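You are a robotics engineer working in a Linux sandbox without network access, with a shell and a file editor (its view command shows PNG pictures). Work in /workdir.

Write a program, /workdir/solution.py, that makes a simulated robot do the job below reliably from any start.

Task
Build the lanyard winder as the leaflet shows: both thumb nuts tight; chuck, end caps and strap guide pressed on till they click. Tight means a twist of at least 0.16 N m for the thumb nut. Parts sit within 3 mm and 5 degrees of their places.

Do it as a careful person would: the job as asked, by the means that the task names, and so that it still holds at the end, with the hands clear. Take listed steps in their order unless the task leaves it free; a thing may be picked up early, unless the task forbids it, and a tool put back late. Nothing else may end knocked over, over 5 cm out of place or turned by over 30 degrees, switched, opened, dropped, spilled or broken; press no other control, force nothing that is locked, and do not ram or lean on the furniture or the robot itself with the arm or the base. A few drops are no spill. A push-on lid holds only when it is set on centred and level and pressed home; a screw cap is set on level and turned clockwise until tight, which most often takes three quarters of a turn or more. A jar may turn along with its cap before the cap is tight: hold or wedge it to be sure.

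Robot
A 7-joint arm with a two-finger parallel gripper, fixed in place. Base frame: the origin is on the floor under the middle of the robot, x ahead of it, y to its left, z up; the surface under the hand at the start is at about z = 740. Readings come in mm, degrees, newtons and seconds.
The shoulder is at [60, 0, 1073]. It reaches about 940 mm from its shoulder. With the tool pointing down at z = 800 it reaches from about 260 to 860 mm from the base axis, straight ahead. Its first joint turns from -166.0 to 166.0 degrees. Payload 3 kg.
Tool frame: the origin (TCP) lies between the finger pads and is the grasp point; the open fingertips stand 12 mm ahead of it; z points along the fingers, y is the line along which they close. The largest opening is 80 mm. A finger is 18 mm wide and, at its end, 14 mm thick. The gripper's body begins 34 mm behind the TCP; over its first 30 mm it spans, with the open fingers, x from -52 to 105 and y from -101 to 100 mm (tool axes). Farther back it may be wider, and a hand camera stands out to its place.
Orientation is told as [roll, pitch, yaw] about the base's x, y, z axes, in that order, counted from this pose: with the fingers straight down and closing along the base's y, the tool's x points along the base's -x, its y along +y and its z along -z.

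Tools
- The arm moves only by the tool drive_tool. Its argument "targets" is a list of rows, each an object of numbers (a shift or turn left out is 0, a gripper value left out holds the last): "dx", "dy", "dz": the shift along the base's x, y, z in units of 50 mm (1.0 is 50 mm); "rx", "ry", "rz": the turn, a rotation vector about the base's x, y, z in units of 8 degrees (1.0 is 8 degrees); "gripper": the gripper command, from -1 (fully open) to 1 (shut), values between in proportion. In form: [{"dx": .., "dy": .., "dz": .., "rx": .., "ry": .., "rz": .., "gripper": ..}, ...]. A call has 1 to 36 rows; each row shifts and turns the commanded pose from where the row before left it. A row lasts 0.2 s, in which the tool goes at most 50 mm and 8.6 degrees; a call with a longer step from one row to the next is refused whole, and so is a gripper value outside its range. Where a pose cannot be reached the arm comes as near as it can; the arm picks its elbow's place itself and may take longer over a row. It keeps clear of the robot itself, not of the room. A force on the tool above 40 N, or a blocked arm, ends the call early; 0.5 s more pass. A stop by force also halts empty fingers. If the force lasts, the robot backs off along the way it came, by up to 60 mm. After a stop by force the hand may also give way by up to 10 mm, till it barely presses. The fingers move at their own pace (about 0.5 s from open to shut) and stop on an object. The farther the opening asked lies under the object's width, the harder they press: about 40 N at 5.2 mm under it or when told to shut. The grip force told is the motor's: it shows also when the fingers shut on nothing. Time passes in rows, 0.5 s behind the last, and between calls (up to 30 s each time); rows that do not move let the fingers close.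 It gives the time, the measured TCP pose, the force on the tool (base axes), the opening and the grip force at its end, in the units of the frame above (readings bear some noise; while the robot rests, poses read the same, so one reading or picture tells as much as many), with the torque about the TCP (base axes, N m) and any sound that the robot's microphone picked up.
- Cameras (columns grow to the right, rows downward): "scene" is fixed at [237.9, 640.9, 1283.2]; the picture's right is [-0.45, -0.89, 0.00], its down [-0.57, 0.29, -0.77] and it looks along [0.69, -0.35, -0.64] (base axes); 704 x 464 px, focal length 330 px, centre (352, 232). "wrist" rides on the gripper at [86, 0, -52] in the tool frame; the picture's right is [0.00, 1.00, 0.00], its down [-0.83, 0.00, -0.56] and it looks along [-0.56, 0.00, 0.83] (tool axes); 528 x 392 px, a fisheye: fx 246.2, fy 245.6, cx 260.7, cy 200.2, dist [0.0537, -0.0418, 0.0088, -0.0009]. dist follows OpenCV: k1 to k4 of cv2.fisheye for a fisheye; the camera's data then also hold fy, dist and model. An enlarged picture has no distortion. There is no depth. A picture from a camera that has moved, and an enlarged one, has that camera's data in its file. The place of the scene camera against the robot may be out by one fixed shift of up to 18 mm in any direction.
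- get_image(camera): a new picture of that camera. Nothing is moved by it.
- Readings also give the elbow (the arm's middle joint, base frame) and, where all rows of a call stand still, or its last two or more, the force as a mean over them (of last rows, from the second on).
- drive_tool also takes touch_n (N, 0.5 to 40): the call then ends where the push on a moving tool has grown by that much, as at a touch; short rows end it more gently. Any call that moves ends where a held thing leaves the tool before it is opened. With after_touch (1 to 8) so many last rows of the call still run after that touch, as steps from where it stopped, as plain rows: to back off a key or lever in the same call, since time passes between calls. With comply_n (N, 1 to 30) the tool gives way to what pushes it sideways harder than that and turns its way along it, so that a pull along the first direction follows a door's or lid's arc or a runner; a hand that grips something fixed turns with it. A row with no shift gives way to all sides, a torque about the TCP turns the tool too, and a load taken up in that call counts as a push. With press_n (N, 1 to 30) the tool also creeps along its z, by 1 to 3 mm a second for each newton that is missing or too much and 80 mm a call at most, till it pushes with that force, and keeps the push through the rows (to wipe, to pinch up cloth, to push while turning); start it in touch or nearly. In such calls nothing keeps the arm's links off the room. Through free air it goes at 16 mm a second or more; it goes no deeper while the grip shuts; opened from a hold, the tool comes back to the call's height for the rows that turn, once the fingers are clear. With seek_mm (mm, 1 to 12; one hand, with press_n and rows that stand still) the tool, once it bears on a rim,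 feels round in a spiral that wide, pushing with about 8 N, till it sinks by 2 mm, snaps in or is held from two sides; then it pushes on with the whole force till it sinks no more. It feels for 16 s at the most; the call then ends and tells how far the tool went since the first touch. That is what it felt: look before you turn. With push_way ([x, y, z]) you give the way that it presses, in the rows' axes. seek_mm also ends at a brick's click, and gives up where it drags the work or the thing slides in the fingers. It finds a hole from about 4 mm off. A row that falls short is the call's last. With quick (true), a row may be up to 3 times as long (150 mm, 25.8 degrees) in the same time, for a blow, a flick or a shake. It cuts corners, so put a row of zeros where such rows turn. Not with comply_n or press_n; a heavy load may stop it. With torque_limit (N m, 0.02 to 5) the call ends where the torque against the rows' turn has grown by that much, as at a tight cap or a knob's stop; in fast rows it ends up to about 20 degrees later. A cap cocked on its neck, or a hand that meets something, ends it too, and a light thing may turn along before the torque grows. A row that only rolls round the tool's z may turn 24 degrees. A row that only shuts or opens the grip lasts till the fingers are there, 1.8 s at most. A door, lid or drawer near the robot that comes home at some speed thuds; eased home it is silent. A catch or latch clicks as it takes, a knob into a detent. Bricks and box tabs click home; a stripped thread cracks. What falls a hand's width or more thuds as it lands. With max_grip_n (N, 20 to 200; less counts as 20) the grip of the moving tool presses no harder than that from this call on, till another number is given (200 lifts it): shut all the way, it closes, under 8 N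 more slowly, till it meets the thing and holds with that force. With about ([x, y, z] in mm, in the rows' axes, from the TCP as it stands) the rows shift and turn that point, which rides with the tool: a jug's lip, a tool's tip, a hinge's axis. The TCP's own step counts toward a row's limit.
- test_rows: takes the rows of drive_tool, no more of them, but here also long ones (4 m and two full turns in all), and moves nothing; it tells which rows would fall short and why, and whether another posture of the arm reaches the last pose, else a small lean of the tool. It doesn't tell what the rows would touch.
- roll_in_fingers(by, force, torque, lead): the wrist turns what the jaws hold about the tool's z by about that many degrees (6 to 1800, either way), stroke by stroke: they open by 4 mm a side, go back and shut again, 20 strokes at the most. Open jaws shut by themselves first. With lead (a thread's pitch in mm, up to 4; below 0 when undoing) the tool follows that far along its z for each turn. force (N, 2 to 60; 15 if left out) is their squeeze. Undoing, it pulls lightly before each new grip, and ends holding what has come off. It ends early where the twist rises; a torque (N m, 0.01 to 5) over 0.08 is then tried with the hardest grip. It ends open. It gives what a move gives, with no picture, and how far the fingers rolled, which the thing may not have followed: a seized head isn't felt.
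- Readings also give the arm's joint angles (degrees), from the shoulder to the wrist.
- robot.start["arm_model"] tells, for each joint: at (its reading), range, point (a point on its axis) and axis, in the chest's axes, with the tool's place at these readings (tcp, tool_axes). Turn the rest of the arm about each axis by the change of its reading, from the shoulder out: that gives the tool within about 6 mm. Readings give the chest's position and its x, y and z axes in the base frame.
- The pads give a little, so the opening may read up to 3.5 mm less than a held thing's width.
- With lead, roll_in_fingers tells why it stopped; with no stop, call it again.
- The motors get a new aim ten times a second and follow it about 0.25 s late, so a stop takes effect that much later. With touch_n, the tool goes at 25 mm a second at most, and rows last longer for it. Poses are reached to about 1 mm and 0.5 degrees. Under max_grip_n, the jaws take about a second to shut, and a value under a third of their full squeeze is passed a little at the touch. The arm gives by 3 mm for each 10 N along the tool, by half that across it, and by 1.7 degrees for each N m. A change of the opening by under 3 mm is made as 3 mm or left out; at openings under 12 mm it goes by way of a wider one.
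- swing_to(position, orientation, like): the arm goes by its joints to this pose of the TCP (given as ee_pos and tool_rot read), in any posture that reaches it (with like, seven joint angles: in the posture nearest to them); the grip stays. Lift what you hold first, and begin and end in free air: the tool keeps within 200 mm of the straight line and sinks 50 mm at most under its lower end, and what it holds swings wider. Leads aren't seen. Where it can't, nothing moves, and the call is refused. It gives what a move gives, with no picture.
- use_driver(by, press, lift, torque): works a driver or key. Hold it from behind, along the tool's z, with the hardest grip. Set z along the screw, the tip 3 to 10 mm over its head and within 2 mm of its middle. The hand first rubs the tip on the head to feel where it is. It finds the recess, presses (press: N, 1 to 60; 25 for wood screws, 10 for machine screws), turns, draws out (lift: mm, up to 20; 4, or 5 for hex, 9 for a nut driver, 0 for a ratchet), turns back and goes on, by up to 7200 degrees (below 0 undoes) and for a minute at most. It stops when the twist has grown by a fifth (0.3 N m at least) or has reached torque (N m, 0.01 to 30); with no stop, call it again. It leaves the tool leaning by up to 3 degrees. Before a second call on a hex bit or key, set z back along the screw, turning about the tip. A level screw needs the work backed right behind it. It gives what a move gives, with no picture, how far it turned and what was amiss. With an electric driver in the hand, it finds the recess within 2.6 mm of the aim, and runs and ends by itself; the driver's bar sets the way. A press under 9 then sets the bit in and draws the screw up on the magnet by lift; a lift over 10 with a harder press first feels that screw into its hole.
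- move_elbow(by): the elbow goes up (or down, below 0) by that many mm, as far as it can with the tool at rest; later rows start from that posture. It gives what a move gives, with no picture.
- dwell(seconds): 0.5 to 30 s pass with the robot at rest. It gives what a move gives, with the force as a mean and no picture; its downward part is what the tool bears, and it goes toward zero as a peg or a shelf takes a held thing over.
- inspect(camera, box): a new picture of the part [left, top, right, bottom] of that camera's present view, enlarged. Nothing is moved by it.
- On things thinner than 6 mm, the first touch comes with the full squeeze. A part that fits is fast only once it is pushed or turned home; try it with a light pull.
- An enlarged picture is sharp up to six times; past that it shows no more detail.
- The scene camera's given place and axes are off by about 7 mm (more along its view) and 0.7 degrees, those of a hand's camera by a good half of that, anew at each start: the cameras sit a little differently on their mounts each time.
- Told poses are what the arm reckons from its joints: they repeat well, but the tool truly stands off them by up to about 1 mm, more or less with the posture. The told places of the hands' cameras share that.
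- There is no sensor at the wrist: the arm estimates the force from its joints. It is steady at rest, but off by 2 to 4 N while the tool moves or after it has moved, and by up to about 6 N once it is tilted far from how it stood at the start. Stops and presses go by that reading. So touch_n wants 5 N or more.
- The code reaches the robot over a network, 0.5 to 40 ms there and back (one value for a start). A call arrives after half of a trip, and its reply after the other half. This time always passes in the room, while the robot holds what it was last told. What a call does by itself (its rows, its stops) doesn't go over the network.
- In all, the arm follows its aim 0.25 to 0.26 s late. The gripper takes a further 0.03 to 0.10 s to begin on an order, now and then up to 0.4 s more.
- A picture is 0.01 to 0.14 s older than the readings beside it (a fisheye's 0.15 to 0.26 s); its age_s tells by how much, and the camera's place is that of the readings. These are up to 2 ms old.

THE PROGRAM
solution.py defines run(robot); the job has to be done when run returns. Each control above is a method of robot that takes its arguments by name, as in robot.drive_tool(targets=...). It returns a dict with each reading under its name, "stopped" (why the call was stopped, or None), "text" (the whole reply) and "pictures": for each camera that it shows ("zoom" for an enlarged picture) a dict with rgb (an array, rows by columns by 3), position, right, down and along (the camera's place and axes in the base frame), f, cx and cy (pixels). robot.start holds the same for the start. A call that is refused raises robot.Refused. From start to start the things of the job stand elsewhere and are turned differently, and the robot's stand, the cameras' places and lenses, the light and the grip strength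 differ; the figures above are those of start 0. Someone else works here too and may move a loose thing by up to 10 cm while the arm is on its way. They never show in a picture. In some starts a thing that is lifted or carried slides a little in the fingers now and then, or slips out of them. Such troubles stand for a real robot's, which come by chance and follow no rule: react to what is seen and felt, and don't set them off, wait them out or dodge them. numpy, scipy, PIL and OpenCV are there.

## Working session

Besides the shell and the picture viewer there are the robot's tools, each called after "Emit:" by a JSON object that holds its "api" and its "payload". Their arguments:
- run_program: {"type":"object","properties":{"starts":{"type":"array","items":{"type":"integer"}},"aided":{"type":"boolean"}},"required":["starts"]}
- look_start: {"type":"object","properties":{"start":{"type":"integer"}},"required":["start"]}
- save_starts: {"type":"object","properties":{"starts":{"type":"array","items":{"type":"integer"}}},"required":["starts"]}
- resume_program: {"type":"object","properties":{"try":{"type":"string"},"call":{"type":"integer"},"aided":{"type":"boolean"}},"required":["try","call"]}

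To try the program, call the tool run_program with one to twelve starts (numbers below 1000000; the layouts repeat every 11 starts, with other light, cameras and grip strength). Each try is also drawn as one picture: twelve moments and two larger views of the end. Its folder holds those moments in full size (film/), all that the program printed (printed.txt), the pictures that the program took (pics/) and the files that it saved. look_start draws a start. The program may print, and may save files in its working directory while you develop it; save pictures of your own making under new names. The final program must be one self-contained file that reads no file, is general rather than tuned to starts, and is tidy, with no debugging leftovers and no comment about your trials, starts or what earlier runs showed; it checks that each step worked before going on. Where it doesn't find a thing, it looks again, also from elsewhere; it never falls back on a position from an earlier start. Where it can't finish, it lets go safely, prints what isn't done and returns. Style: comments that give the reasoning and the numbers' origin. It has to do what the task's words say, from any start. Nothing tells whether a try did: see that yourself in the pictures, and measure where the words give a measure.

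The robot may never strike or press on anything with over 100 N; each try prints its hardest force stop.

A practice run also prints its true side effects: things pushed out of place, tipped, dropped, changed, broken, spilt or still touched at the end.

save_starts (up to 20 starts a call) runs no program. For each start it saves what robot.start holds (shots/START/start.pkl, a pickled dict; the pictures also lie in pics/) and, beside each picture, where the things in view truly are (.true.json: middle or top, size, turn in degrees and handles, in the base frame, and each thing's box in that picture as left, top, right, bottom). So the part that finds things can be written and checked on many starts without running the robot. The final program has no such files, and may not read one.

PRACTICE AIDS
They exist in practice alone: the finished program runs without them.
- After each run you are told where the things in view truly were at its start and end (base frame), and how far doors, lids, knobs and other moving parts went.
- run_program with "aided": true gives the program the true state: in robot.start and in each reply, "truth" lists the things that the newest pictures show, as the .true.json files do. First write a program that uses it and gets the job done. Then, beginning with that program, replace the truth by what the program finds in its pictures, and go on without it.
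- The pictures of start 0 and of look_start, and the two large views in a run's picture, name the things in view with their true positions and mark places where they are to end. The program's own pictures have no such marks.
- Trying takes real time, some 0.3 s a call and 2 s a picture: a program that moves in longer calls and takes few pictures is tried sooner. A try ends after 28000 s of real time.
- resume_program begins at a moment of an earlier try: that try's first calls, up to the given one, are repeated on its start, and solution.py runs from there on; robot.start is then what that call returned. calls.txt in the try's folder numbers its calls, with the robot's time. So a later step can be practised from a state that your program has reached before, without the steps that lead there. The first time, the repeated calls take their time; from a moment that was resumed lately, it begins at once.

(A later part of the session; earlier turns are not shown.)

Emit:
{"api": "run_program", "payload": {"starts": [100,101,102,103,104,105,106,107,108,109,110]}}

```text
start 100: the program ran to its end; ended at 1326 s after 760 calls; force stops 0; side effects: none; picture: runs/031_start100/film.png
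truly, at the start (base frame, mm): brass bush middle [437.0, 208.0, 745.0], turned -130.0 degrees; brass bush middle [569.0, 447.0, 745.0], turned 99.0 degrees; brass bush middle [517.0, 569.0, 745.0], turned -160.0 degrees; crank wheel middle [754.0, 484.0, 765.0], turned -113.0 degrees; white gear middle [606.0, 541.0, 752.0], turned -12.0 degrees; blue gear middle [415.0, 379.0, 756.0], turned 137.0 degrees; guide roller middle [433.0, -176.0, 754.0], turned -21.0 degrees; guide roller middle [717.0, 28.0, 754.0], turned 93.0 degrees; guide roller middle [606.0, -189.0, 754.0], turned -60.0 degrees; thumb nut middle [474.0, 41.0, 747.0], turned -137.0 degrees; thumb nut middle [786.0, -261.0, 747.0], turned -19.0 degrees; card chuck middle [431.0, -54.0, 752.0], turned -126.0 degrees; end cap middle [501.0, 151.0, 747.0], turned -123.0 degrees; end cap middle [534.0, -77.0, 747.0], turned -105.0 degrees; end cap middle [605.0, -142.0, 747.0], turned 153.0 degrees; strap guide middle [755.0, -124.0, 750.0], turned -95.0 degrees
truly, at the end (base frame, mm): crank wheel middle [620.0, 320.0, 790.0], turned -91.0 degrees; white gear middle [620.0, 242.0, 777.0], turned 14.0 degrees; blue gear middle [620.0, 196.0, 781.0], turned -17.0 degrees; guide roller middle [590.0, 85.0, 826.0], turned 40.0 degrees; guide roller middle [590.0, 133.0, 826.0], turned 123.0 degrees; guide roller middle [648.0, 109.0, 826.0], turned 15.0 degrees; thumb nut middle [620.0, 320.0, 797.0], turned -109.0 degrees; thumb nut middle [620.0, 241.0, 797.0], turned 31.0 degrees; card chuck middle [620.0, 196.0, 810.0], turned 90.0 degrees; end cap middle [590.0, 133.0, 848.0], turned -103.0 degrees; end cap middle [648.0, 109.0, 848.0], turned -84.0 degrees; end cap middle [590.0, 85.0,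 848.0], turned -178.0 degrees; strap guide middle [648.0, 57.0, 821.0], turned -90.0 degrees; winder base middle [620.0, 210.0, 795.0], turned -90.0 degrees; winder leaflet middle [864.0, 158.0, 873.0], turned -96.0 degrees
brass bush on gear post 3: the brass bush left the fingers
crank wheel on gear post 1: the crank wheel left the fingers
The winder is built: all parts are seen on their seats, the nuts are tight and the push fits have clicked.
real 1841 cpu 98

start 101: the program ran to its end; ended at 1335 s after 739 calls; force stops 0; side effects: none; picture: runs/031_start101/film.png
truly, at the start (base frame, mm): brass bush middle [593.0, -133.0, 745.0], turned -117.0 degrees; brass bush middle [617.0, 21.0, 745.0], turned 75.0 degrees; brass bush middle [917.0, -36.0, 745.0], turned -157.0 degrees; crank wheel middle [857.0, -139.0, 765.0], turned 155.0 degrees; white gear middle [621.0, -78.0, 752.0], turned 37.0 degrees; blue gear middle [716.0, -171.0, 756.0], turned -121.0 degrees; guide roller middle [622.0, -471.0, 754.0], turned -155.0 degrees; guide roller middle [506.0, -632.0, 754.0], turned 160.0 degrees; guide roller middle [390.0, -258.0, 754.0], turned 127.0 degrees; thumb nut middle [124.0, -614.0, 747.0], turned 147.0 degrees; thumb nut middle [478.0, -233.0, 747.0], turned 19.0 degrees; card chuck middle [361.0, -640.0, 752.0], turned -38.0 degrees; end cap middle [312.0, -481.0, 747.0], turned 34.0 degrees; end cap middle [422.0, -585.0, 747.0], turned -142.0 degrees; end cap middle [336.0, -509.0, 747.0], turned -8.0 degrees; strap guide middle [408.0, -691.0, 750.0], turned 32.0 degrees
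truly, at the end (base frame, mm): crank wheel middle [665.0, -282.0, 790.0], turned -134.0 degrees; white gear middle [609.0, -338.0, 777.0], turned 78.0 degrees; blue gear middle [577.0, -370.0, 781.0], turned 97.0 degrees; guide roller middle [511.0, -394.0, 826.0], turned -120.0 degrees; guide roller middle [477.0, -427.0, 826.0], turned -157.0 degrees; guide roller middle [535.0, -452.0, 826.0], turned 121.0 degrees; thumb nut middle [609.0, -338.0, 797.0], turned -92.0 degrees; thumb nut middle [664.0, -282.0, 797.0], turned 34.0 degrees; card chuck middle [577.0, -370.0, 810.0], turned 45.0 degrees; end cap middle [477.0, -428.0, 848.0], turned 69.0 degrees; end cap middle [535.0, -452.0, 848.0], turned -128.0 degrees; end cap middle [511.0, -394.0, 848.0], turned 17.0 degrees; strap guide middle [499.0, -488.0, 821.0], turned -135.0 degrees; winder base middle [587.0, -360.0, 795.0], turned -135.0 degrees; winder leaflet middle [790.0, -535.0, 873.0], turned -133.0 degrees
blue gear on gear post 3: the blue gear is no longer where it was seen
The winder is built: all parts are seen on their seats, the nuts are tight and the push fits have clicked.
real 1937 cpu 117

start 102: the program ran to its end; ended at 1396 s after 785 calls; force stops 0; side effects: none; picture: runs/031_start102/film.png
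truly, at the start (base frame, mm): brass bush middle [698.0, -100.0, 745.0], turned 102.0 degrees; brass bush middle [548.0, -237.0, 745.0], turned 4.0 degrees; brass bush middle [398.0, -309.0, 745.0], turned 121.0 degrees; crank wheel middle [902.0, -291.0, 765.0], turned 21.0 degrees; white gear middle [807.0, -47.0, 752.0], turned 124.0 degrees; blue gear middle [619.0, -161.0, 756.0], turned -150.0 degrees; guide roller middle [580.0, -554.0, 754.0], turned 5.0 degrees; guide roller middle [441.0, -635.0, 754.0], turned 92.0 degrees; guide roller middle [312.0, -376.0, 754.0], turned -95.0 degrees; thumb nut middle [211.0, -453.0, 747.0], turned -14.0 degrees; thumb nut middle [344.0, -536.0, 747.0], turned 30.0 degrees; card chuck middle [288.0, -814.0, 752.0], turned 18.0 degrees; end cap middle [360.0, -600.0, 747.0], turned -114.0 degrees; end cap middle [275.0, -501.0, 747.0], turned 25.0 degrees; end cap middle [451.0, -702.0, 747.0], turned 26.0 degrees; strap guide middle [161.0, -728.0, 750.0], turned -157.0 degrees
truly, at the end (base frame, mm): crank wheel middle [629.0, -318.0, 790.0], turned -134.0 degrees; white gear middle [573.0, -373.0, 777.0], turned 168.0 degrees; blue gear middle [542.0, -406.0, 781.0], turned 101.0 degrees; guide roller middle [476.0, -429.0, 826.0], turned 60.0 degrees; guide roller middle [442.0, -463.0, 826.0], turned 139.0 degrees; guide roller middle [500.0, -487.0, 826.0], turned -90.0 degrees; thumb nut middle [574.0, -374.0, 797.0], turned 46.0 degrees; thumb nut middle [629.0, -318.0, 797.0], turned 59.0 degrees; card chuck middle [542.0, -406.0, 810.0], turned 45.0 degrees; end cap middle [476.0, -429.0, 848.0], turned -91.0 degrees; end cap middle [500.0, -487.0, 848.0], turned 51.0 degrees; end cap middle [442.0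, -463.0, 848.0], turned 142.0 degrees; strap guide middle [463.0, -524.0, 821.0], turned -135.0 degrees; winder base middle [551.0, -396.0, 795.0], turned -135.0 degrees; winder leaflet middle [729.0, -597.0, 873.0], turned -134.0 degrees
chuck on the blue gear: the chuck is no longer where it was seen
The winder is built: all parts are seen on their seats, the nuts are tight and the push fits have clicked.
real 1930 cpu 104

start 103: the program ran to its end; ended at 1347 s after 763 calls; force stops 0; side effects: none; picture: runs/031_start103/film.png
truly, at the start (base frame, mm): brass bush middle [463.0, 216.0, 745.0], turned -148.0 degrees; brass bush middle [441.0, 11.0, 745.0], turned -2.0 degrees; brass bush middle [718.0, 268.0, 745.0], turned -5.0 degrees; crank wheel middle [824.0, 417.0, 765.0], turned -38.0 degrees; white gear middle [580.0, 412.0, 752.0], turned -96.0 degrees; blue gear middle [573.0, 554.0, 756.0], turned -33.0 degrees; guide roller middle [785.0, -166.0, 754.0], turned 2.0 degrees; guide roller middle [641.0, -195.0, 754.0], turned -2.0 degrees; guide roller middle [589.0, -213.0, 754.0], turned 135.0 degrees; thumb nut middle [495.0, -73.0, 747.0], turned 38.0 degrees; thumb nut middle [665.0, -433.0, 747.0], turned -77.0 degrees; card chuck middle [471.0, -294.0, 752.0], turned 165.0 degrees; end cap middle [762.0, 17.0, 747.0], turned -144.0 degrees; end cap middle [744.0, -104.0, 747.0], turned 128.0 degrees; end cap middle [561.0, -410.0, 747.0], turned 5.0 degrees; strap guide middle [698.0, -365.0, 750.0], turned 38.0 degrees
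truly, at the end (base frame, mm): crank wheel middle [620.0, 170.0, 790.0], turned -89.0 degrees; white gear middle [620.0, 91.0, 777.0], turned -56.0 degrees; blue gear middle [620.0, 46.0, 781.0], turned -168.0 degrees; guide roller middle [590.0, -66.0, 826.0], turned 71.0 degrees; guide roller middle [590.0, -17.0, 826.0], turned 8.0 degrees; guide roller middle [648.0, -41.0, 826.0], turned 155.0 degrees; thumb nut middle [620.0, 170.0, 797.0], turned 79.0 degrees; thumb nut middle [620.0, 91.0, 797.0], turned 25.0 degrees; card chuck middle [620.0, 46.0, 810.0], turned -90.0 degrees; end cap middle [648.0, -41.0, 848.0], turned -143.0 degrees; end cap middle [590.0, -17.0, 848.0], turned 137.0 degrees; end cap middle [590.0, -65.0, 848.0], turned 65.0 degrees; strap guide middle [648.0, -93.0, 821.0], turned -90.0 degrees; winder base middle [620.0, 60.0, 795.0], turned -90.0 degrees; winder leaflet middle [885.0, 102.0, 873.0], turned -90.0 degrees
roller on roller post 3: the roller is no longer where it was seen
The winder is built: all parts are seen on their seats, the nuts are tight and the push fits have clicked.
real 1897 cpu 96

start 104: the program ran to its end; ended at 1351 s after 773 calls; force stops 0; side effects: none; picture: runs/031_start104/film.png
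truly, at the start (base frame, mm): brass bush middle [636.0, 551.0, 745.0], turned 77.0 degrees; brass bush middle [459.0, 293.0, 745.0], turned 173.0 degrees; brass bush middle [746.0, 234.0, 745.0], turned 60.0 degrees; crank wheel middle [792.0, 485.0, 765.0], turned 164.0 degrees; white gear middle [483.0, 427.0, 752.0], turned 51.0 degrees; blue gear middle [621.0, 618.0, 756.0], turned 122.0 degrees; guide roller middle [519.0, -79.0, 754.0], turned -113.0 degrees; guide roller middle [729.0, -69.0, 754.0], turned -26.0 degrees; guide roller middle [632.0, -277.0, 754.0], turned -155.0 degrees; thumb nut middle [617.0, -150.0, 747.0], turned -150.0 degrees; thumb nut middle [464.0, -264.0, 747.0], turned -152.0 degrees; card chuck middle [448.0, -126.0, 752.0], turned 15.0 degrees; end cap middle [733.0, 69.0, 747.0], turned -73.0 degrees; end cap middle [596.0, -72.0, 747.0], turned -89.0 degrees; strap guide middle [691.0, -293.0, 750.0], turned 38.0 degrees; winder base middle [620.0, 160.0, 795.0], turned -90.0 degrees
truly, at the end (base frame, mm): crank wheel middle [619.0, 270.0, 790.0], turned -91.0 degrees; white gear middle [620.0, 192.0, 777.0], turned 83.0 degrees; blue gear middle [620.0, 146.0, 781.0], turned 109.0 degrees; guide roller middle [648.0, 59.0, 826.0], turned -93.0 degrees; guide roller middle [590.0, 83.0, 826.0], turned 3.0 degrees; guide roller middle [590.0, 35.0, 826.0], turned -85.0 degrees; thumb nut middle [619.0, 270.0, 797.0], turned -106.0 degrees; thumb nut middle [620.0, 191.0, 797.0], turned -91.0 degrees; card chuck middle [620.0, 146.0, 810.0], turned -90.0 degrees; end cap middle [648.0, 59.0, 848.0], turned -21.0 degrees; end cap middle [590.0, 35.0, 848.0], turned 58.0 degrees; end cap middle [590.0, 83.0, 848.0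], turned -103.0 degrees; strap guide middle [648.0, 7.0, 821.0], turned -90.0 degrees; winder base middle [620.0, 160.0, 795.0], turned -90.0 degrees; winder leaflet middle [879.0, 165.0, 873.0], turned -90.0 degrees
The winder is built: all parts are seen on their seats, the nuts are tight and the push fits have clicked.
real 1897 cpu 111

start 105: the program ran to its end; ended at 1337 s after 755 calls; force stops 0; side effects: none; picture: runs/031_start105/film.png
truly, at the start (base frame, mm): brass bush middle [502.0, 55.0, 745.0], turned -63.0 degrees; brass bush middle [442.0, 195.0, 745.0], turned -32.0 degrees; brass bush middle [536.0, 440.0, 745.0], turned 87.0 degrees; crank wheel middle [738.0, 415.0, 765.0], turned -89.0 degrees; white gear middle [591.0, 271.0, 752.0], turned -50.0 degrees; blue gear middle [503.0, 303.0, 756.0], turned -21.0 degrees; guide roller middle [618.0, -254.0, 754.0], turned -125.0 degrees; guide roller middle [703.0, -219.0, 754.0], turned -65.0 degrees; guide roller middle [492.0, -298.0, 754.0], turned 122.0 degrees; thumb nut middle [737.0, -287.0, 747.0], turned 168.0 degrees; thumb nut middle [395.0, -285.0, 747.0], turned -8.0 degrees; card chuck middle [508.0, -488.0, 752.0], turned 81.0 degrees; end cap middle [535.0, -238.0, 747.0], turned -96.0 degrees; end cap middle [526.0, -388.0, 747.0], turned 156.0 degrees; strap guide middle [653.0, -328.0, 750.0], turned 72.0 degrees; winder base middle [620.0, 10.0, 795.0], turned -90.0 degrees
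truly, at the end (base frame, mm): crank wheel middle [619.0, 120.0, 790.0], turned -90.0 degrees; white gear middle [619.0, 41.0, 777.0], turned -9.0 degrees; blue gear middle [619.0, -4.0, 781.0], turned -169.0 degrees; guide roller middle [647.0, -91.0, 826.0], turned -125.0 degrees; guide roller middle [589.0, -67.0, 826.0], turned -25.0 degrees; guide roller middle [590.0, -115.0, 826.0], turned -166.0 degrees; thumb nut middle [619.0, 120.0, 797.0], turned -142.0 degrees; thumb nut middle [619.0, 41.0, 797.0], turned 63.0 degrees; card chuck middle [619.0, -4.0, 810.0], turned 90.0 degrees; end cap middle [648.0, -91.0, 848.0], turned -132.0 degrees; end cap middle [590.0, -67.0, 848.0], turned -98.0 degrees; end cap middle [590.0, -115.0, 848.0], turned -145.0 degrees; strap guide middle [648.0, -143.0, 821.0], turned -90.0 degrees; winder base middle [619.0, 10.0, 795.0], turned -90.0 degrees; winder leaflet middle [843.0, 59.0, 873.0], turned -95.0 degrees
The winder is built: all parts are seen on their seats, the nuts are tight and the push fits have clicked.
real 1906 cpu 101

start 106: the program ran to its end; ended at 1278 s after 705 calls; force stops 0; side effects: none; picture: runs/031_start106/film.png
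truly, at the start (base frame, mm): brass bush middle [470.0, 515.0, 745.0], turned -144.0 degrees; brass bush middle [506.0, 334.0, 745.0], turned -45.0 degrees; brass bush middle [731.0, 357.0, 745.0], turned 111.0 degrees; crank wheel middle [636.0, 556.0, 765.0], turned 143.0 degrees; white gear middle [409.0, 427.0, 752.0], turned -14.0 degrees; blue gear middle [449.0, 656.0, 756.0], turned 51.0 degrees; guide roller middle [729.0, 214.0, 754.0], turned -96.0 degrees; guide roller middle [464.0, 277.0, 754.0], turned -79.0 degrees; guide roller middle [744.0, 46.0, 754.0], turned -162.0 degrees; thumb nut middle [486.0, 118.0, 747.0], turned -176.0 degrees; thumb nut middle [606.0, -144.0, 747.0], turned 125.0 degrees; card chuck middle [688.0, -178.0, 752.0], turned -29.0 degrees; end cap middle [740.0, 157.0, 747.0], turned 136.0 degrees; end cap middle [738.0, 119.0, 747.0], turned -129.0 degrees; end cap middle [624.0, -258.0, 747.0], turned -46.0 degrees; strap guide middle [676.0, -298.0, 750.0], turned -123.0 degrees
truly, at the end (base frame, mm): crank wheel middle [619.0, 320.0, 790.0], turned -90.0 degrees; white gear middle [619.0, 241.0, 777.0], turned 12.0 degrees; blue gear middle [620.0, 195.0, 781.0], turned -91.0 degrees; guide roller middle [590.0, 133.0, 826.0], turned 5.0 degrees; guide roller middle [590.0, 85.0, 826.0], turned -80.0 degrees; guide roller middle [648.0, 109.0, 826.0], turned -152.0 degrees; thumb nut middle [619.0, 320.0, 797.0], turned -156.0 degrees; thumb nut middle [619.0, 241.0, 797.0], turned 165.0 degrees; card chuck middle [620.0, 195.0, 810.0], turned 90.0 degrees; end cap middle [648.0, 109.0, 848.0], turned 167.0 degrees; end cap middle [590.0, 133.0, 848.0], turned -128.0 degrees; end cap middle [590.0, 85.0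, 848.0], turned -6.0 degrees; strap guide middle [648.0, 57.0, 821.0], turned -90.0 degrees; winder base middle [619.0, 210.0, 795.0], turned -90.0 degrees; winder leaflet middle [870.0, 297.0, 873.0], turned -91.0 degrees
The winder is built: all parts are seen on their seats, the nuts are tight and the push fits have clicked.
real 1822 cpu 92

start 107: the program ran to its end; ended at 1676 s after 935 calls; force stops 0; side effects: none; picture: runs/031_start107/film.png
truly, at the start (base frame, mm): brass bush middle [625.0, -52.0, 745.0], turned 127.0 degrees; brass bush middle [775.0, -41.0, 745.0], turned -21.0 degrees; brass bush middle [553.0, -131.0, 745.0], turned -16.0 degrees; crank wheel middle [900.0, -221.0, 765.0], turned -62.0 degrees; white gear middle [889.0, -14.0, 752.0], turned -124.0 degrees; blue gear middle [707.0, 74.0, 756.0], turned -145.0 degrees; guide roller middle [718.0, -373.0, 754.0], turned 51.0 degrees; guide roller middle [382.0, -632.0, 754.0], turned 89.0 degrees; guide roller middle [416.0, -532.0, 754.0], turned -87.0 degrees; thumb nut middle [472.0, -211.0, 747.0], turned -110.0 degrees; thumb nut middle [340.0, -347.0, 747.0], turned -70.0 degrees; card chuck middle [337.0, -703.0, 752.0], turned 144.0 degrees; end cap middle [673.0, -441.0, 747.0], turned -24.0 degrees; end cap middle [458.0, -642.0, 747.0], turned -144.0 degrees; end cap middle [467.0, -495.0, 747.0], turned -103.0 degrees; strap guide middle [205.0, -548.0, 750.0], turned 43.0 degrees
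truly, at the end (base frame, mm): crank wheel middle [700.0, -248.0, 790.0], turned -134.0 degrees; white gear middle [645.0, -303.0, 777.0], turned -58.0 degrees; blue gear middle [612.0, -335.0, 781.0], turned 70.0 degrees; guide roller middle [546.0, -359.0, 826.0], turned 146.0 degrees; guide roller middle [512.0, -392.0, 826.0], turned 135.0 degrees; guide roller middle [571.0, -416.0, 826.0], turned -60.0 degrees; thumb nut middle [700.0, -247.0, 797.0], turned -95.0 degrees; thumb nut middle [644.0, -303.0, 797.0], turned -37.0 degrees; card chuck middle [612.0, -335.0, 810.0], turned -135.0 degrees; end cap middle [571.0, -416.0, 848.0], turned 1.0 degrees; end cap middle [513.0, -392.0, 848.0], turned -109.0 degrees; end cap middle [547.0, -358.0, 848.0], turned -128.0 degrees; strap guide middle [534.0, -453.0, 821.0], turned -135.0 degrees; winder base middle [622.0, -325.0, 795.0], turned -135.0 degrees; winder leaflet middle [756.0, -542.0, 873.0], turned -135.0 degrees
chuck on the blue gear: the chuck left the fingers
chuck on the blue gear: the jaws did not close on the chuck
chuck on the blue gear: the jaws did not close on the chuck
strap guide on the square post: the strap guide left the fingers
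The winder is built: all parts are seen on their seats, the nuts are tight and the push fits have clicked.
real 2260 cpu 190

start 108: the program ran to its end; ended at 1431 s after 804 calls; force stops 0; side effects: none; picture: runs/031_start108/film.png
truly, at the start (base frame, mm): brass bush middle [501.0, 84.0, 745.0], turned 145.0 degrees; brass bush middle [700.0, 533.0, 745.0], turned -112.0 degrees; brass bush middle [644.0, 344.0, 745.0], turned -160.0 degrees; crank wheel middle [488.0, 281.0, 765.0], turned -159.0 degrees; white gear middle [851.0, 361.0, 752.0], turned -88.0 degrees; blue gear middle [720.0, 320.0, 756.0], turned -7.0 degrees; guide roller middle [841.0, -310.0, 754.0], turned -86.0 degrees; guide roller middle [665.0, -221.0, 754.0], turned -87.0 degrees; guide roller middle [556.0, -222.0, 754.0], turned 25.0 degrees; thumb nut middle [781.0, 81.0, 747.0], turned -152.0 degrees; thumb nut middle [728.0, -279.0, 747.0], turned 78.0 degrees; card chuck middle [585.0, -438.0, 752.0], turned -58.0 degrees; end cap middle [508.0, 21.0, 747.0], turned 112.0 degrees; end cap middle [515.0, -154.0, 747.0], turned -93.0 degrees; end cap middle [668.0, -363.0, 747.0], turned 113.0 degrees; strap guide middle [649.0, -275.0, 750.0], turned 31.0 degrees
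truly, at the end (base frame, mm): crank wheel middle [670.0, 170.0, 790.0], turned -89.0 degrees; white gear middle [670.0, 91.0, 777.0], turned -170.0 degrees; blue gear middle [670.0, 46.0, 781.0], turned -86.0 degrees; guide roller middle [640.0, -66.0, 826.0], turned -163.0 degrees; guide roller middle [639.0, -17.0, 826.0], turned -88.0 degrees; guide roller middle [697.0, -41.0, 826.0], turned 44.0 degrees; thumb nut middle [670.0, 170.0, 797.0], turned -119.0 degrees; thumb nut middle [670.0, 91.0, 797.0], turned 133.0 degrees; card chuck middle [670.0, 46.0, 810.0], turned 90.0 degrees; end cap middle [698.0, -41.0, 848.0], turned 112.0 degrees; end cap middle [640.0, -17.0, 848.0], turned -75.0 degrees; end cap middle [640.0, -65.0, 848.0], turned 164.0 degrees; strap guide middle [698.0, -93.0, 821.0], turned -90.0 degrees; winder base middle [670.0, 60.0, 795.0], turned -90.0 degrees; winder leaflet middle [929.0, 80.0, 873.0], turned -86.0 degrees
roller on roller post 3: the roller left the fingers
The winder is built: all parts are seen on their seats, the nuts are tight and the push fits have clicked.
real 1984 cpu 112

start 109: the program ran to its end; ended at 1328 s after 712 calls; force stops 0; side effects: none; picture: runs/031_start109/film.png
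truly, at the start (base frame, mm): brass bush middle [607.0, 547.0, 745.0], turned 121.0 degrees; brass bush middle [538.0, 493.0, 745.0], turned 51.0 degrees; brass bush middle [455.0, 295.0, 745.0], turned -134.0 degrees; crank wheel middle [725.0, 449.0, 765.0], turned 173.0 degrees; white gear middle [379.0, 281.0, 752.0], turned 62.0 degrees; blue gear middle [709.0, 601.0, 756.0], turned -4.0 degrees; guide roller middle [722.0, -123.0, 754.0], turned 107.0 degrees; guide roller middle [663.0, -122.0, 754.0], turned -88.0 degrees; guide roller middle [745.0, 69.0, 754.0], turned -9.0 degrees; thumb nut middle [402.0, -230.0, 747.0], turned 140.0 degrees; thumb nut middle [511.0, 60.0, 747.0], turned 6.0 degrees; card chuck middle [760.0, -228.0, 752.0], turned -158.0 degrees; end cap middle [492.0, -20.0, 747.0], turned -64.0 degrees; end cap middle [472.0, -138.0, 747.0], turned -11.0 degrees; end cap middle [461.0, -243.0, 747.0], turned -64.0 degrees; strap guide middle [657.0, -211.0, 750.0], turned -146.0 degrees
truly, at the end (base frame, mm): crank wheel middle [619.0, 220.0, 790.0], turned -89.0 degrees; white gear middle [619.0, 142.0, 777.0], turned 102.0 degrees; blue gear middle [619.0, 96.0, 781.0], turned 64.0 degrees; guide roller middle [589.0, -15.0, 826.0], turned 158.0 degrees; guide roller middle [648.0, 9.0, 826.0], turned -49.0 degrees; guide roller middle [590.0, 32.0, 826.0], turned 23.0 degrees; thumb nut middle [619.0, 141.0, 797.0], turned -160.0 degrees; thumb nut middle [619.0, 220.0, 797.0], turned 52.0 degrees; card chuck middle [619.0, 96.0, 810.0], turned 90.0 degrees; end cap middle [590.0, 33.0, 848.0], turned -64.0 degrees; end cap middle [648.0, 9.0, 848.0], turned 7.0 degrees; end cap middle [590.0, -15.0, 848.0], turned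 -13.0 degrees; strap guide middle [648.0, -43.0, 821.0], turned -90.0 degrees; winder base middle [619.0, 110.0, 795.0], turned -90.0 degrees; winder leaflet middle [885.0, 132.0, 873.0], turned -92.0 degrees
The winder is built: all parts are seen on their seats, the nuts are tight and the push fits have clicked.
real 1922 cpu 100

start 110: the program ran to its end; ended at 1332 s after 738 calls; force stops 0; side effects: none; picture: runs/031_start110/film.png
truly, at the start (base frame, mm): brass bush middle [638.0, 246.0, 745.0], turned -23.0 degrees; brass bush middle [513.0, -21.0, 745.0], turned -148.0 degrees; brass bush middle [752.0, 237.0, 745.0], turned 12.0 degrees; crank wheel middle [520.0, 312.0, 765.0], turned -171.0 degrees; white gear middle [660.0, 355.0, 752.0], turned 151.0 degrees; blue gear middle [629.0, 488.0, 756.0], turned 36.0 degrees; guide roller middle [503.0, -458.0, 754.0], turned -123.0 degrees; guide roller middle [624.0, -283.0, 754.0], turned 19.0 degrees; guide roller middle [502.0, -270.0, 754.0], turned 95.0 degrees; thumb nut middle [386.0, -165.0, 747.0], turned -88.0 degrees; thumb nut middle [452.0, -63.0, 747.0], turned 31.0 degrees; card chuck middle [711.0, -530.0, 752.0], turned -66.0 degrees; end cap middle [435.0, 70.0, 747.0], turned 94.0 degrees; end cap middle [513.0, -127.0, 747.0], turned -100.0 degrees; end cap middle [460.0, -393.0, 747.0], turned -166.0 degrees; strap guide middle [720.0, -437.0, 750.0], turned 114.0 degrees
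truly, at the end (base frame, mm): crank wheel middle [619.0, 120.0, 790.0], turned -89.0 degrees; white gear middle [619.0, 41.0, 777.0], turned -149.0 degrees; blue gear middle [619.0, -4.0, 781.0], turned -113.0 degrees; guide roller middle [590.0, -116.0, 826.0], turned -34.0 degrees; guide roller middle [590.0, -67.0, 826.0], turned 70.0 degrees; guide roller middle [648.0, -91.0, 826.0], turned 115.0 degrees; thumb nut middle [620.0, 41.0, 797.0], turned -20.0 degrees; thumb nut middle [619.0, 120.0, 797.0], turned 93.0 degrees; card chuck middle [619.0, -4.0, 810.0], turned -90.0 degrees; end cap middle [648.0, -91.0, 848.0], turned 92.0 degrees; end cap middle [590.0, -67.0, 848.0], turned -12.0 degrees; end cap middle [590.0, -115.0, 848.0], turned -105.0 degrees; strap guide middle [648.0, -143.0, 821.0], turned -90.0 degrees; winder base middle [620.0, 10.0, 795.0], turned -90.0 degrees; winder leaflet middle [882.0, 6.0, 873.0], turned -89.0 degrees
brass bush on gear post 3: the brass bush is no longer where it was seen
The winder is built: all parts are seen on their seats, the nuts are tight and the push fits have clicked.
real 1934 cpu 106
```

```bash
cd /workdir && cp -r src src_v3
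for d in runs/031_*; do echo $d "snaps $(grep -c 'heard: snap' $d/log.txt) torque-stops $(grep -c 'rose to the torque' $d/log.txt) seeks $(grep -c seek_mm $d/log.txt) drags $(grep -c '^drag' $d/log.txt) askew $(grep -c '^find_askew' $d/log.txt) picks $(grep -c '^pick ' $d/log.txt) other sounds: $(grep -o 'heard: [a-z ,]*' $d/log.txt | grep -v 'heard: snap $' | sort | uniq -c | tr '\n' ' ')"; done
grep -v '^  #\|^== state\|winder_in' runs/031_start107/log.txt | sed "s/np.float64//g; s/('end cap[^)]*))//g; s/('roller[^)]*))//g; s/('strap[^)]*))//g" | awk '/===== chuck/,/===== roller on roller post 1/' | cut -c1-150
```

```text
runs/031_start100 snaps 5 torque-stops 4 seeks 0 drags 0 askew 0 picks 21 other sounds: 
runs/031_start101 snaps 5 torque-stops 4 seeks 2 drags 0 askew 0 picks 21 other sounds: 
runs/031_start102 snaps 5 torque-stops 4 seeks 3 drags 0 askew 0 picks 22 other sounds: 
runs/031_start103 snaps 5 torque-stops 4 seeks 1 drags 0 askew 0 picks 22 other sounds: 
runs/031_start104 snaps 5 torque-stops 4 seeks 3 drags 0 askew 0 picks 21 other sounds: 
runs/031_start105 snaps 5 torque-stops 4 seeks 3 drags 0 askew 0 picks 21 other sounds: 
runs/031_start106 snaps 5 torque-stops 4 seeks 1 drags 0 askew 0 picks 19 other sounds: 
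runs/031_start107 snaps 5 torque-stops 4 seeks 2 drags 1 askew 3 picks 27 other sounds:       1 heard: thud  
runs/031_start108 snaps 5 torque-stops 4 seeks 0 drags 0 askew 1 picks 23 other sounds: 
runs/031_start109 snaps 5 torque-stops 4 seeks 3 drags 0 askew 0 picks 19 other sounds: 
runs/031_start110 snaps 5 torque-stops 4 seeks 6 drags 0 askew 0 picks 20 other sounds: 
===== chuck on the blue gear real 1315 cpu 58
take_in [, ('chuck', [337.0, -703.0, 753.0], 108, (1.3)), ]
pick chuck [ 336.54 -703.02  752.66] lean 27 cost 29 drop
picked True [ 336.05 -702.54  751.99]
see_held 0.8998490289986758 shift [-0.11 -0.28  0.15] turn [ 0.03  0.12 -0.  ]
take_in [('chuck', [611.0, -7.0, 761.0], 0, (1.2))]
pick chuck [611.23  -6.78 761.25] lean 0 cost 18 
picked True [610.75  -6.86 760.99]
PRINT chuck on the blue gear: the chuck left the fingers
take_in [, , ('chuck', [649.0, -202.0, 761.0], 0, (0.75))]
take_in [, ('chuck', [655.0, -191.0, 753.0], 108, (0.76))]
take_in [('chuck', [647.0, -203.0, 761.0], 0, (0.85))]
find_askew chuck [ 610.9 -215.7  740.3] (array([ 640.96, -198.66,  779.6 ]), 139)
===== chuck on the blue gear real 1428 cpu 92
see_mounted uvz [14.38 -0.16 48.62] tilt 0.0 yaw 25.4 above -0.26 agree 0.13
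see_mounted uvz [14.22 -0.03 48.44] tilt 0.0 yaw -44.4 above -0.49 agree 0.21
see_mounted uvz [14.09 -0.47 48.73] tilt 0.0 yaw -54.2 above -0.20 agree 0.09
pick chuck [ 640.96 -198.66  779.6 ] lean 5 cost 24 drop
PRINT chuck on the blue gear: the jaws did not close on the chuck
take_in []
take_in []
take_in [, ]
find_askew chuck [ 647.5 -203.   740.3] (array([ 640.54, -198.79,  779.51]), 138)
===== chuck on the blue gear real 1493 cpu 118
see_mounted uvz [14.22 -0.01 49.53] tilt 0.0 yaw 23.6 above 0.76 agree 0.12
see_mounted uvz [14.21  0.08 48.78] tilt 0.0 yaw 50.7 above -0.06 agree 0.13
see_mounted uvz [14.09 -0.27 47.89] tilt 0.0 yaw -75.2 above -0.68 agree 0.17
pick chuck [ 640.54 -198.79  779.51] lean 0 cost 26 drop
PRINT chuck on the blue gear: the jaws did not close on the chuck
take_in []
take_in []
take_in [, ]
find_askew chuck [ 647.5 -203.3  740.3] (array([ 640.34, -199.08,  779.62]), 138)
===== chuck on the blue gear real 1559 cpu 140
see_mounted uvz [14.33  0.01 47.87] tilt 0.0 yaw 18.3 above -0.63 agree 0.12
see_mounted uvz [14.05  0.02 48.77] tilt 0.0 yaw 50.6 above 0.01 agree 0.16
see_mounted uvz [13.94 -0.42 53.91] tilt 0.0 yaw -21.5 above 5.04 agree 0.16
drag chuck [ 640.34 -199.08  779.62] [-49.5  49.5   0. ] lean 0
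take_in [('chuck', [642.0, -152.0, 753.0], 108, (1.25))]
pick chuck [ 641.84 -152.34  752.64] lean 0 cost 4 drop
picked True [ 641.59 -151.72  752.67]
see_held 0.8186527842465109 shift [-0.26 -0.31  0.15] turn [-0.29 -0.05  0.07]
take_in [('chuck', [608.0, -14.0, 753.0], 108, (1.29))]
pick chuck [607.99 -13.94 752.6 ] lean 27 cost 20 drop
picked True [609.38 -13.88 752.21]
see_held 0.8971486714134078 shift [ 0.12 -0.17  0.1 ] turn [-0.06  0.01  0.06]
take_in [('chuck', [611.0, -17.0, 761.0], 0, (1.2))]
pick chuck [611.24 -17.29 761.27] lean 0 cost 19 
picked True [610.89 -17.27 760.94]
see_held 0.8517038231861656 shift [-0.17 -0.19  0.07] turn [-0.2  -0.22 -0.  ]
lined up chuck on the blue gear uvz [14.23 -0.35 48.9 ] tilt 0.0 yaw -180.0 home z 823.2
see_mounted uvz [14.25 -0.54 48.34] tilt 0.0 yaw 0.1 above -0.23 agree 0.85
===== roller on roller post 1 real 1743 cpu 161
```

View /workdir/runs/031_start107/film.png

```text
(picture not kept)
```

```bash
cd /workdir && ls && wc -l src/*.py && cat src/10_head.py src/20_shapes.py
```

```text
__pycache__
build.sh
dev
lg
pics
runs
shots
solution.py
src
src_v1
src_v2
src_v3
start0
v
    82 src/10_head.py
   201 src/20_shapes.py
   176 src/30_vision.py
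   165 src/40_scene.py
   291 src/50_finding.py
   133 src/60_arm.py
   373 src/70_plans.py
   561 src/80_job.py
  1982 total
"""Builds the lanyard winder as its leaflet shows."""
import copy
import itertools
import math

import cv2
import numpy as np
from scipy.ndimage import map_coordinates, maximum_filter
from scipy.spatial.distance import cdist
from scipy.spatial.transform import Rotation

TABLE = 740.0

# ---------------------------------------------------------------- poses
# A pose is a 4 x 4 matrix, in mm. Angles are in degrees throughout.


def shift(x=0.0, y=0.0, z=0.0):
    pose = np.eye(4)
    pose[:3, 3] = x, y, z
    return pose


def turn(x=0.0, y=0.0, z=0.0):
    """The pose that turns by this rotation vector."""
    pose = np.eye(4)
    pose[:3, :3] = cv2.Rodrigues(np.radians([x, y, z]).astype(float))[0]
    return pose


def inverse(pose):
    out = np.eye(4)
    out[:3, :3] = pose[:3, :3].T
    out[:3, 3] = -pose[:3, :3].T @ pose[:3, 3]
    return out


def apply(pose, points):
    return np.asarray(points, float) @ pose[:3, :3].T + pose[:3, 3]


def rotation_vector(pose):
    return Rotation.from_matrix(pose[:3, :3]).as_rotvec(degrees=True)


def difference(start, goal):
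    """The shift and the rotation vector, in base axes, that lead from one pose to another."""
    return goal[:3, 3] - start[:3, 3], rotation_vector(goal @ inverse(start))


def between(start, goal, share):
    step, spin = difference(start, goal)
    pose = turn(*spin * share) @ start
    pose[:3, 3] = start[:3, 3] + step * share
    return pose


def moved_to(pose, point):
    out = pose.copy()
    out[:3, 3] = point
    return out


def heading(vector):
    return math.degrees(math.atan2(vector[1], vector[0]))


def wrap(angle, period=360.0):
    return (angle + period / 2) % period - period / 2


def tilt_of(pose):
    return math.degrees(math.acos(np.clip(pose[2, 2], -1, 1)))


DOWN = np.diag([-1.0, 1.0, -1.0, 1.0])


def tool_pose(point, yaw, lean=0.0):
    """Fingers down at yaw, then leant about their closing line; a lean above 0 lifts the camera."""
    return shift(*point) @ turn(z=yaw) @ turn(y=lean) @ DOWN


# ---------------------------------------------------------------- shapes
# All sizes were measured on enlarged pictures of the kit, from several sides.


def line(a, b, spacing):
    """Points along a straight edge and its direction at each."""
    length = np.linalg.norm(b - a)
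    count = int(np.clip(length / spacing, 2, 40))
    return a + np.outer((np.arange(count) + 0.5) / count, b - a), np.tile((b - a) / length, (count, 1))


class Solid:
    """A turned body, or with `longer` a block, given by (height, radius or half width) pairs.

    `longer` is how much more a block's half length along y is than its half width. `mouth` is the
    radius of a hole in the top face and `socket` that of one in the bottom face. The rims at the
    `soft` entries are too rounded or hidden to be looked for.
    """

    def __init__(self, profile, at=(0, 0), longer=None, mouth=0.0, socket=0.0, soft=()):
        self.z, self.r = np.array(profile, float).T
        self.at = np.array([at[0], at[1], 0.0])
        self.longer, self.mouth, self.socket, self.soft = longer, mouth, socket, soft

    def placed(self, x, y, z):
        solid = copy.copy(self)
        solid.at, solid.z = self.at + (x, y, 0), self.z + z
        return solid

    def across(self, points):
        x, y = points[..., 0] - self.at[0], points[..., 1] - self.at[1]
        if self.longer is None:
            return np.hypot(x, y)
        return np.maximum(abs(x), abs(y) - self.longer)

    def contains(self, points, skin=0.15):
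        z = points[..., 2]
        radius = np.interp(z, self.z + np.arange(len(self.z)) * 1e-6, self.r)
        return (z > self.z[0] + skin) & (z < self.z[-1] - skin) & (self.across(points) < radius - skin)

    def rim(self, z, r, count):
        if self.longer is None:
            a = np.arange(count) * 2 * np.pi / count
            return np.c_[r * np.cos(a), r * np.sin(a), np.full(count, z)] + self.at
        return np.array([[i * r, j * (r + self.longer), z] for i, j in ((1, 1), (-1, 1), (-1, -1), (1, -1))]) + self.at

    def hull(self):
        return np.vstack([self.rim(z, r, 24) for z, r in zip(self.z, self.r)])

    def cloud(self):
        """Points on its surface, at most 10 mm apart, to keep the hand away from."""
        levels = [(z, r) for z, r in zip(self.z, self.r)]
        levels += [(z, np.interp(z, self.z, self.r)) for z in np.arange(self.z[0] + 10, self.z[-1] - 4, 10)]
        rims = [self.rim(z, r, int(8 + r)) for z, r in levels]
        if self.longer is not None:
            rims += [line(rim[j - 1], rim[j], 8)[0] for rim in rims for j in range(4)]
        return np.vstack(rims)

    def edges(self, eye, spacing):
        """Points and directions along the rims and, as seen from `eye`, the flanks."""
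        pieces = [(np.zeros((0, 3)), np.zeros((0, 3)))]

        def circle(z, r):
            ring = self.rim(z, r, int(np.clip(6.3 * r / spacing, 12, 90)))
            return ring, np.cross([0, 0, 1 / r], ring - self.at)

        for i, (z, r) in enumerate(zip(self.z, self.r)):
            flank = i > 0 and z - self.z[i - 1] > 1.9 and r == self.r[i - 1]
            if self.longer is None:
                if i not in self.soft:
                    pieces.append(circle(z, r))
                sight = eye - self.at
                if flank and np.hypot(*sight[:2]) > r:
                    spread = math.acos(r / np.hypot(*sight[:2]))
                    for a in math.atan2(sight[1], sight[0]) + np.array([-spread, spread]):
                        foot = self.at + [r * math.cos(a), r * math.sin(a), self.z[i - 1]]
                        pieces.append(line(foot, foot + [0, 0, z - self.z[i - 1]], spacing))
            else:
                corners = self.rim(z, r, 4)
                for j in range(4):
                    if i not in self.soft:
                        pieces.append(line(corners[j], corners[j - 1], spacing))
                    if flank:
                        pieces.append(line(corners[j], corners[j] - [0, 0, z - self.z[i - 1]], spacing))
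        pieces += [circle(z, r) for z, r in ((self.z[-1], self.mouth), (self.z[0], self.socket)) if r]
        return np.vstack([p[0] for p in pieces]), np.vstack([p[1] for p in pieces])


class Lines:
    """Straight edges, given by their ends, that hide nothing."""

    def __init__(self, ends):
        self.ends = np.array(ends, float)
        self.at = self.ends.mean((0, 1))

    def contains(self, points):
        return np.zeros(points.shape[:-1], bool)

    def edges(self, eye, spacing):
        pieces = [line(a, b, spacing) for a, b in self.ends]
        return np.vstack([p[0] for p in pieces]), np.vstack([p[1] for p in pieces])


class Teeth(Lines):
    """A gear's teeth, 10 mm high, the first along x. Each has a ridge, eaves 3 mm lower and a narrow tip."""

    def __init__(self, count, root, tip):
        tooth = np.array([[(root, 0, 10), (tip, 0, 10)], [(tip, 0, 1), (tip, 0, 9)],
                          [(root, 2.3, 7), (tip, 0.6, 8)], [(root, -2.3, 7), (tip, -0.6, 8)]])
        super().__init__(np.vstack([apply(turn(z=360 * k / count), tooth) for k in range(count)]))
        self.count = count

    def hull(self):
        return self.ends[1::4].reshape(-1, 3)

    def cloud(self):
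        return self.ends[:, 1]


# The base plate's frame: x along it from the crank's end, y toward the leaflet, z up from the table.
PLATE_HALF = (174.5, 64.5)
PLATE_TOP = 14.0
GEAR_POSTS = [(-110.4, 0.0), (-31.8, 0.0), (13.9, 0.0)]
ROLLER_POSTS = [(77.0, -30.0), (101.0, 28.0), (125.0, -30.0)]
GUIDE_POST = (152.9, 28.0)
PLATE = (
    [Solid([(0, PLATE_HALF[0]), (PLATE_TOP, PLATE_HALF[0])], longer=PLATE_HALF[1] - PLATE_HALF[0], soft=(0,))]
    + [Solid([(14, 6), (48.3, 6), (49.5, 4), (60.8, 4), (61.8, 3)], at, soft=(0, 2, 3)) for at in GEAR_POSTS[:2]]
    + [Solid([(14, 6), (47, 6), (49, 4)], GEAR_POSTS[2], soft=(0,))]
    + [Solid([(14, 7), (71.5, 7), (72, 4), (108.8, 4), (110, 2.85)], at, soft=(0, 2)) for at in ROLLER_POSTS]
    + [Solid([(14, 7.8), (60, 7.8), (60, 5), (67.8, 5), (70, 3.6)], GUIDE_POST, longer=0, soft=(0,))])

PLATE_CLOUD = np.vstack([solid.cloud() for solid in PLATE[1:]] + [
    [(x, y, PLATE_TOP) for x in np.linspace(-175, 175, 36) for y in np.linspace(-65, 65, 14)]])

# The leaflet's frame: x along its lower edge from the middle, y toward its back. It is 420 x 300 mm,
# leans back by 28.6 degrees on a foot as deep as it leans, and is ruled into 4 x 3 fields.
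LEAFLET_FACE = shift(z=2) @ turn(x=-28.6)
LEAFLET_RULES = Lines(apply(
    LEAFLET_FACE, [[(x, 0, 6), (x, 0, 270)] for x in (-210, -202, -101, 0, 101, 202, 210)]
    + [[(-202, 0, z), (202, 0, z)] for z in (-1, 7, 95, 183, 271)]))
LEAFLET_CLOUD = np.vstack([
    apply(LEAFLET_FACE, [(x, 3, z) for x in np.linspace(-208, 208, 43) for z in np.linspace(0, 300, 31)]),
    [(x, y, -1) for x in (-208, 208) for y in np.linspace(5, 165, 17)]])
TABLE_END = Lines([[(0, -280, 0), (0, 0, 0)], [(0, 0, 0), (0, 280, 0)]])


class Kind:
    """A kind of part. Its frame has z up along its axis from its foot, as it sits on the winder.

    `tint` is its colour against the table's (see `Sighting`) as (palest, deepest, tolerance), and `light`
    the range of its top's lightness. `period` is the turn about z after which it looks the same (0 if round), `lying` the
    tilt at which it rests on its side; `either_way` tells that it has no top and bottom.
    """

    def __init__(self, name, solids, tint, light=(-9, 9), teeth=None, period=0.0, lying=90.0, either_way=False):
        self.name, self.solids, self.teeth, self.tint, self.light = name, solids, teeth, tint, light
        self.period, self.lying, self.either_way = period, lying, either_way
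        self.tilts = (0, lying, 180)[:3 - either_way] if lying else (0,)
        self.shapes = solids + [teeth] * bool(teeth)
        self.hulls = [shape.hull() for shape in self.shapes]
        self.cloud = np.vstack([shape.cloud() for shape in self.shapes])
        self.hull = np.vstack(self.hulls)
        self.height = self.hull[:, 2].max()
        self.radius = np.hypot(*self.hull[:, :2].T).max()
        self.middle = np.array([0, 0, self.height / 2])

    def resting(self, place, yaw, tilt=0.0):
        """Its pose with its middle straight over `place`, a point of the surface that bears it."""
        pose = turn(z=yaw) @ turn(y=tilt) @ shift(*-self.middle)
        return shift(*place) @ shift(z=-apply(pose, self.hull)[:, 2].min()) @ pose


def wheel(root, *spigot):
    return Solid([(0, root), (10, root), (10, 12.9), (24, 12.9), *spigot], mouth=6.3, socket=6.3, soft=(0,))


GREY = ((-0.06, 0.125), (-0.14, 0.28), 0.055)
HANDLE = Solid([(10, 4.8), (17, 4.8), (20, 6.2), (48, 6.2), (50, 4.2)], (-43, 0), soft=(1, 2, 3))
BUSH = Kind('brass bush', [Solid([(0, 10.85), (11, 10.85)], mouth=7.0, socket=7.0)],
            ((0.03, -0.26), (0.27, -1.2), 0.14), either_way=True)
CRANK = Kind('crank wheel', [wheel(50.2), HANDLE], ((0.28, -0.02), (0.72, -1.0), 0.12),
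             teeth=Teeth(36, 50.2, 56.5), period=360, lying=None)
WHITE = Kind('white gear', [wheel(20.3)], ((-0.05, 0.095), (-0.11, 0.2), 0.045), (0.0, 9),
             teeth=Teeth(16, 20.3, 26.5), period=360 / 16, lying=134)
BLUE = Kind('blue gear', [wheel(17.4, (24, 8.8), (32, 8.8))], ((-0.19, 0.41), (-0.75, 0.82), 0.12),
            teeth=Teeth(14, 17.4, 23.5), period=360 / 14, lying=124)
NUT = Kind('thumb nut', [Solid([(0, 11), (3, 11), (3, 14.6), (14.6, 14.6), (15, 14.2)], mouth=5.1, socket=5.1,
                               soft=(1, 4))], GREY, (-9, -0.35))
CHUCK = Kind('chuck', [Solid([(0, 13), (21, 13)], socket=9.5), Solid([(21, 6.1), (42, 6.1)], longer=28.7)],
             ((0.04, -0.5), (0.17, -1.7), 0.11), period=180, lying=108)
ROLLER = Kind('roller', [Solid([(0, 13.5), (2.5, 13.5), (2.5, 11), (25.5, 11), (25.5, 13.5), (28, 13.5)],
                               mouth=5.2, socket=5.2)], GREY, (-0.4, 0.2), either_way=True)
CAP = Kind('end cap', [Solid([(0, 8), (12, 8), (14, 6)], socket=4.8)], ((0.46, -0.01), (0.95, 0.02), 0.17))
GUIDE = Kind('strap guide', [Solid([(0, 10), (15, 10)], longer=0)] + [
    Solid([(15, 3.4), (42, 3.4)], (6.2 * i, 6.2 * j), longer=0, soft=(0,)) for i in (-1, 1) for j in (-1, 1)],
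    ((-0.42, 0.11), (-1.3, 0.21), 0.11), period=90)
KINDS = [CRANK, CHUCK, WHITE, BLUE, GUIDE, ROLLER, NUT, BUSH, CAP]
```

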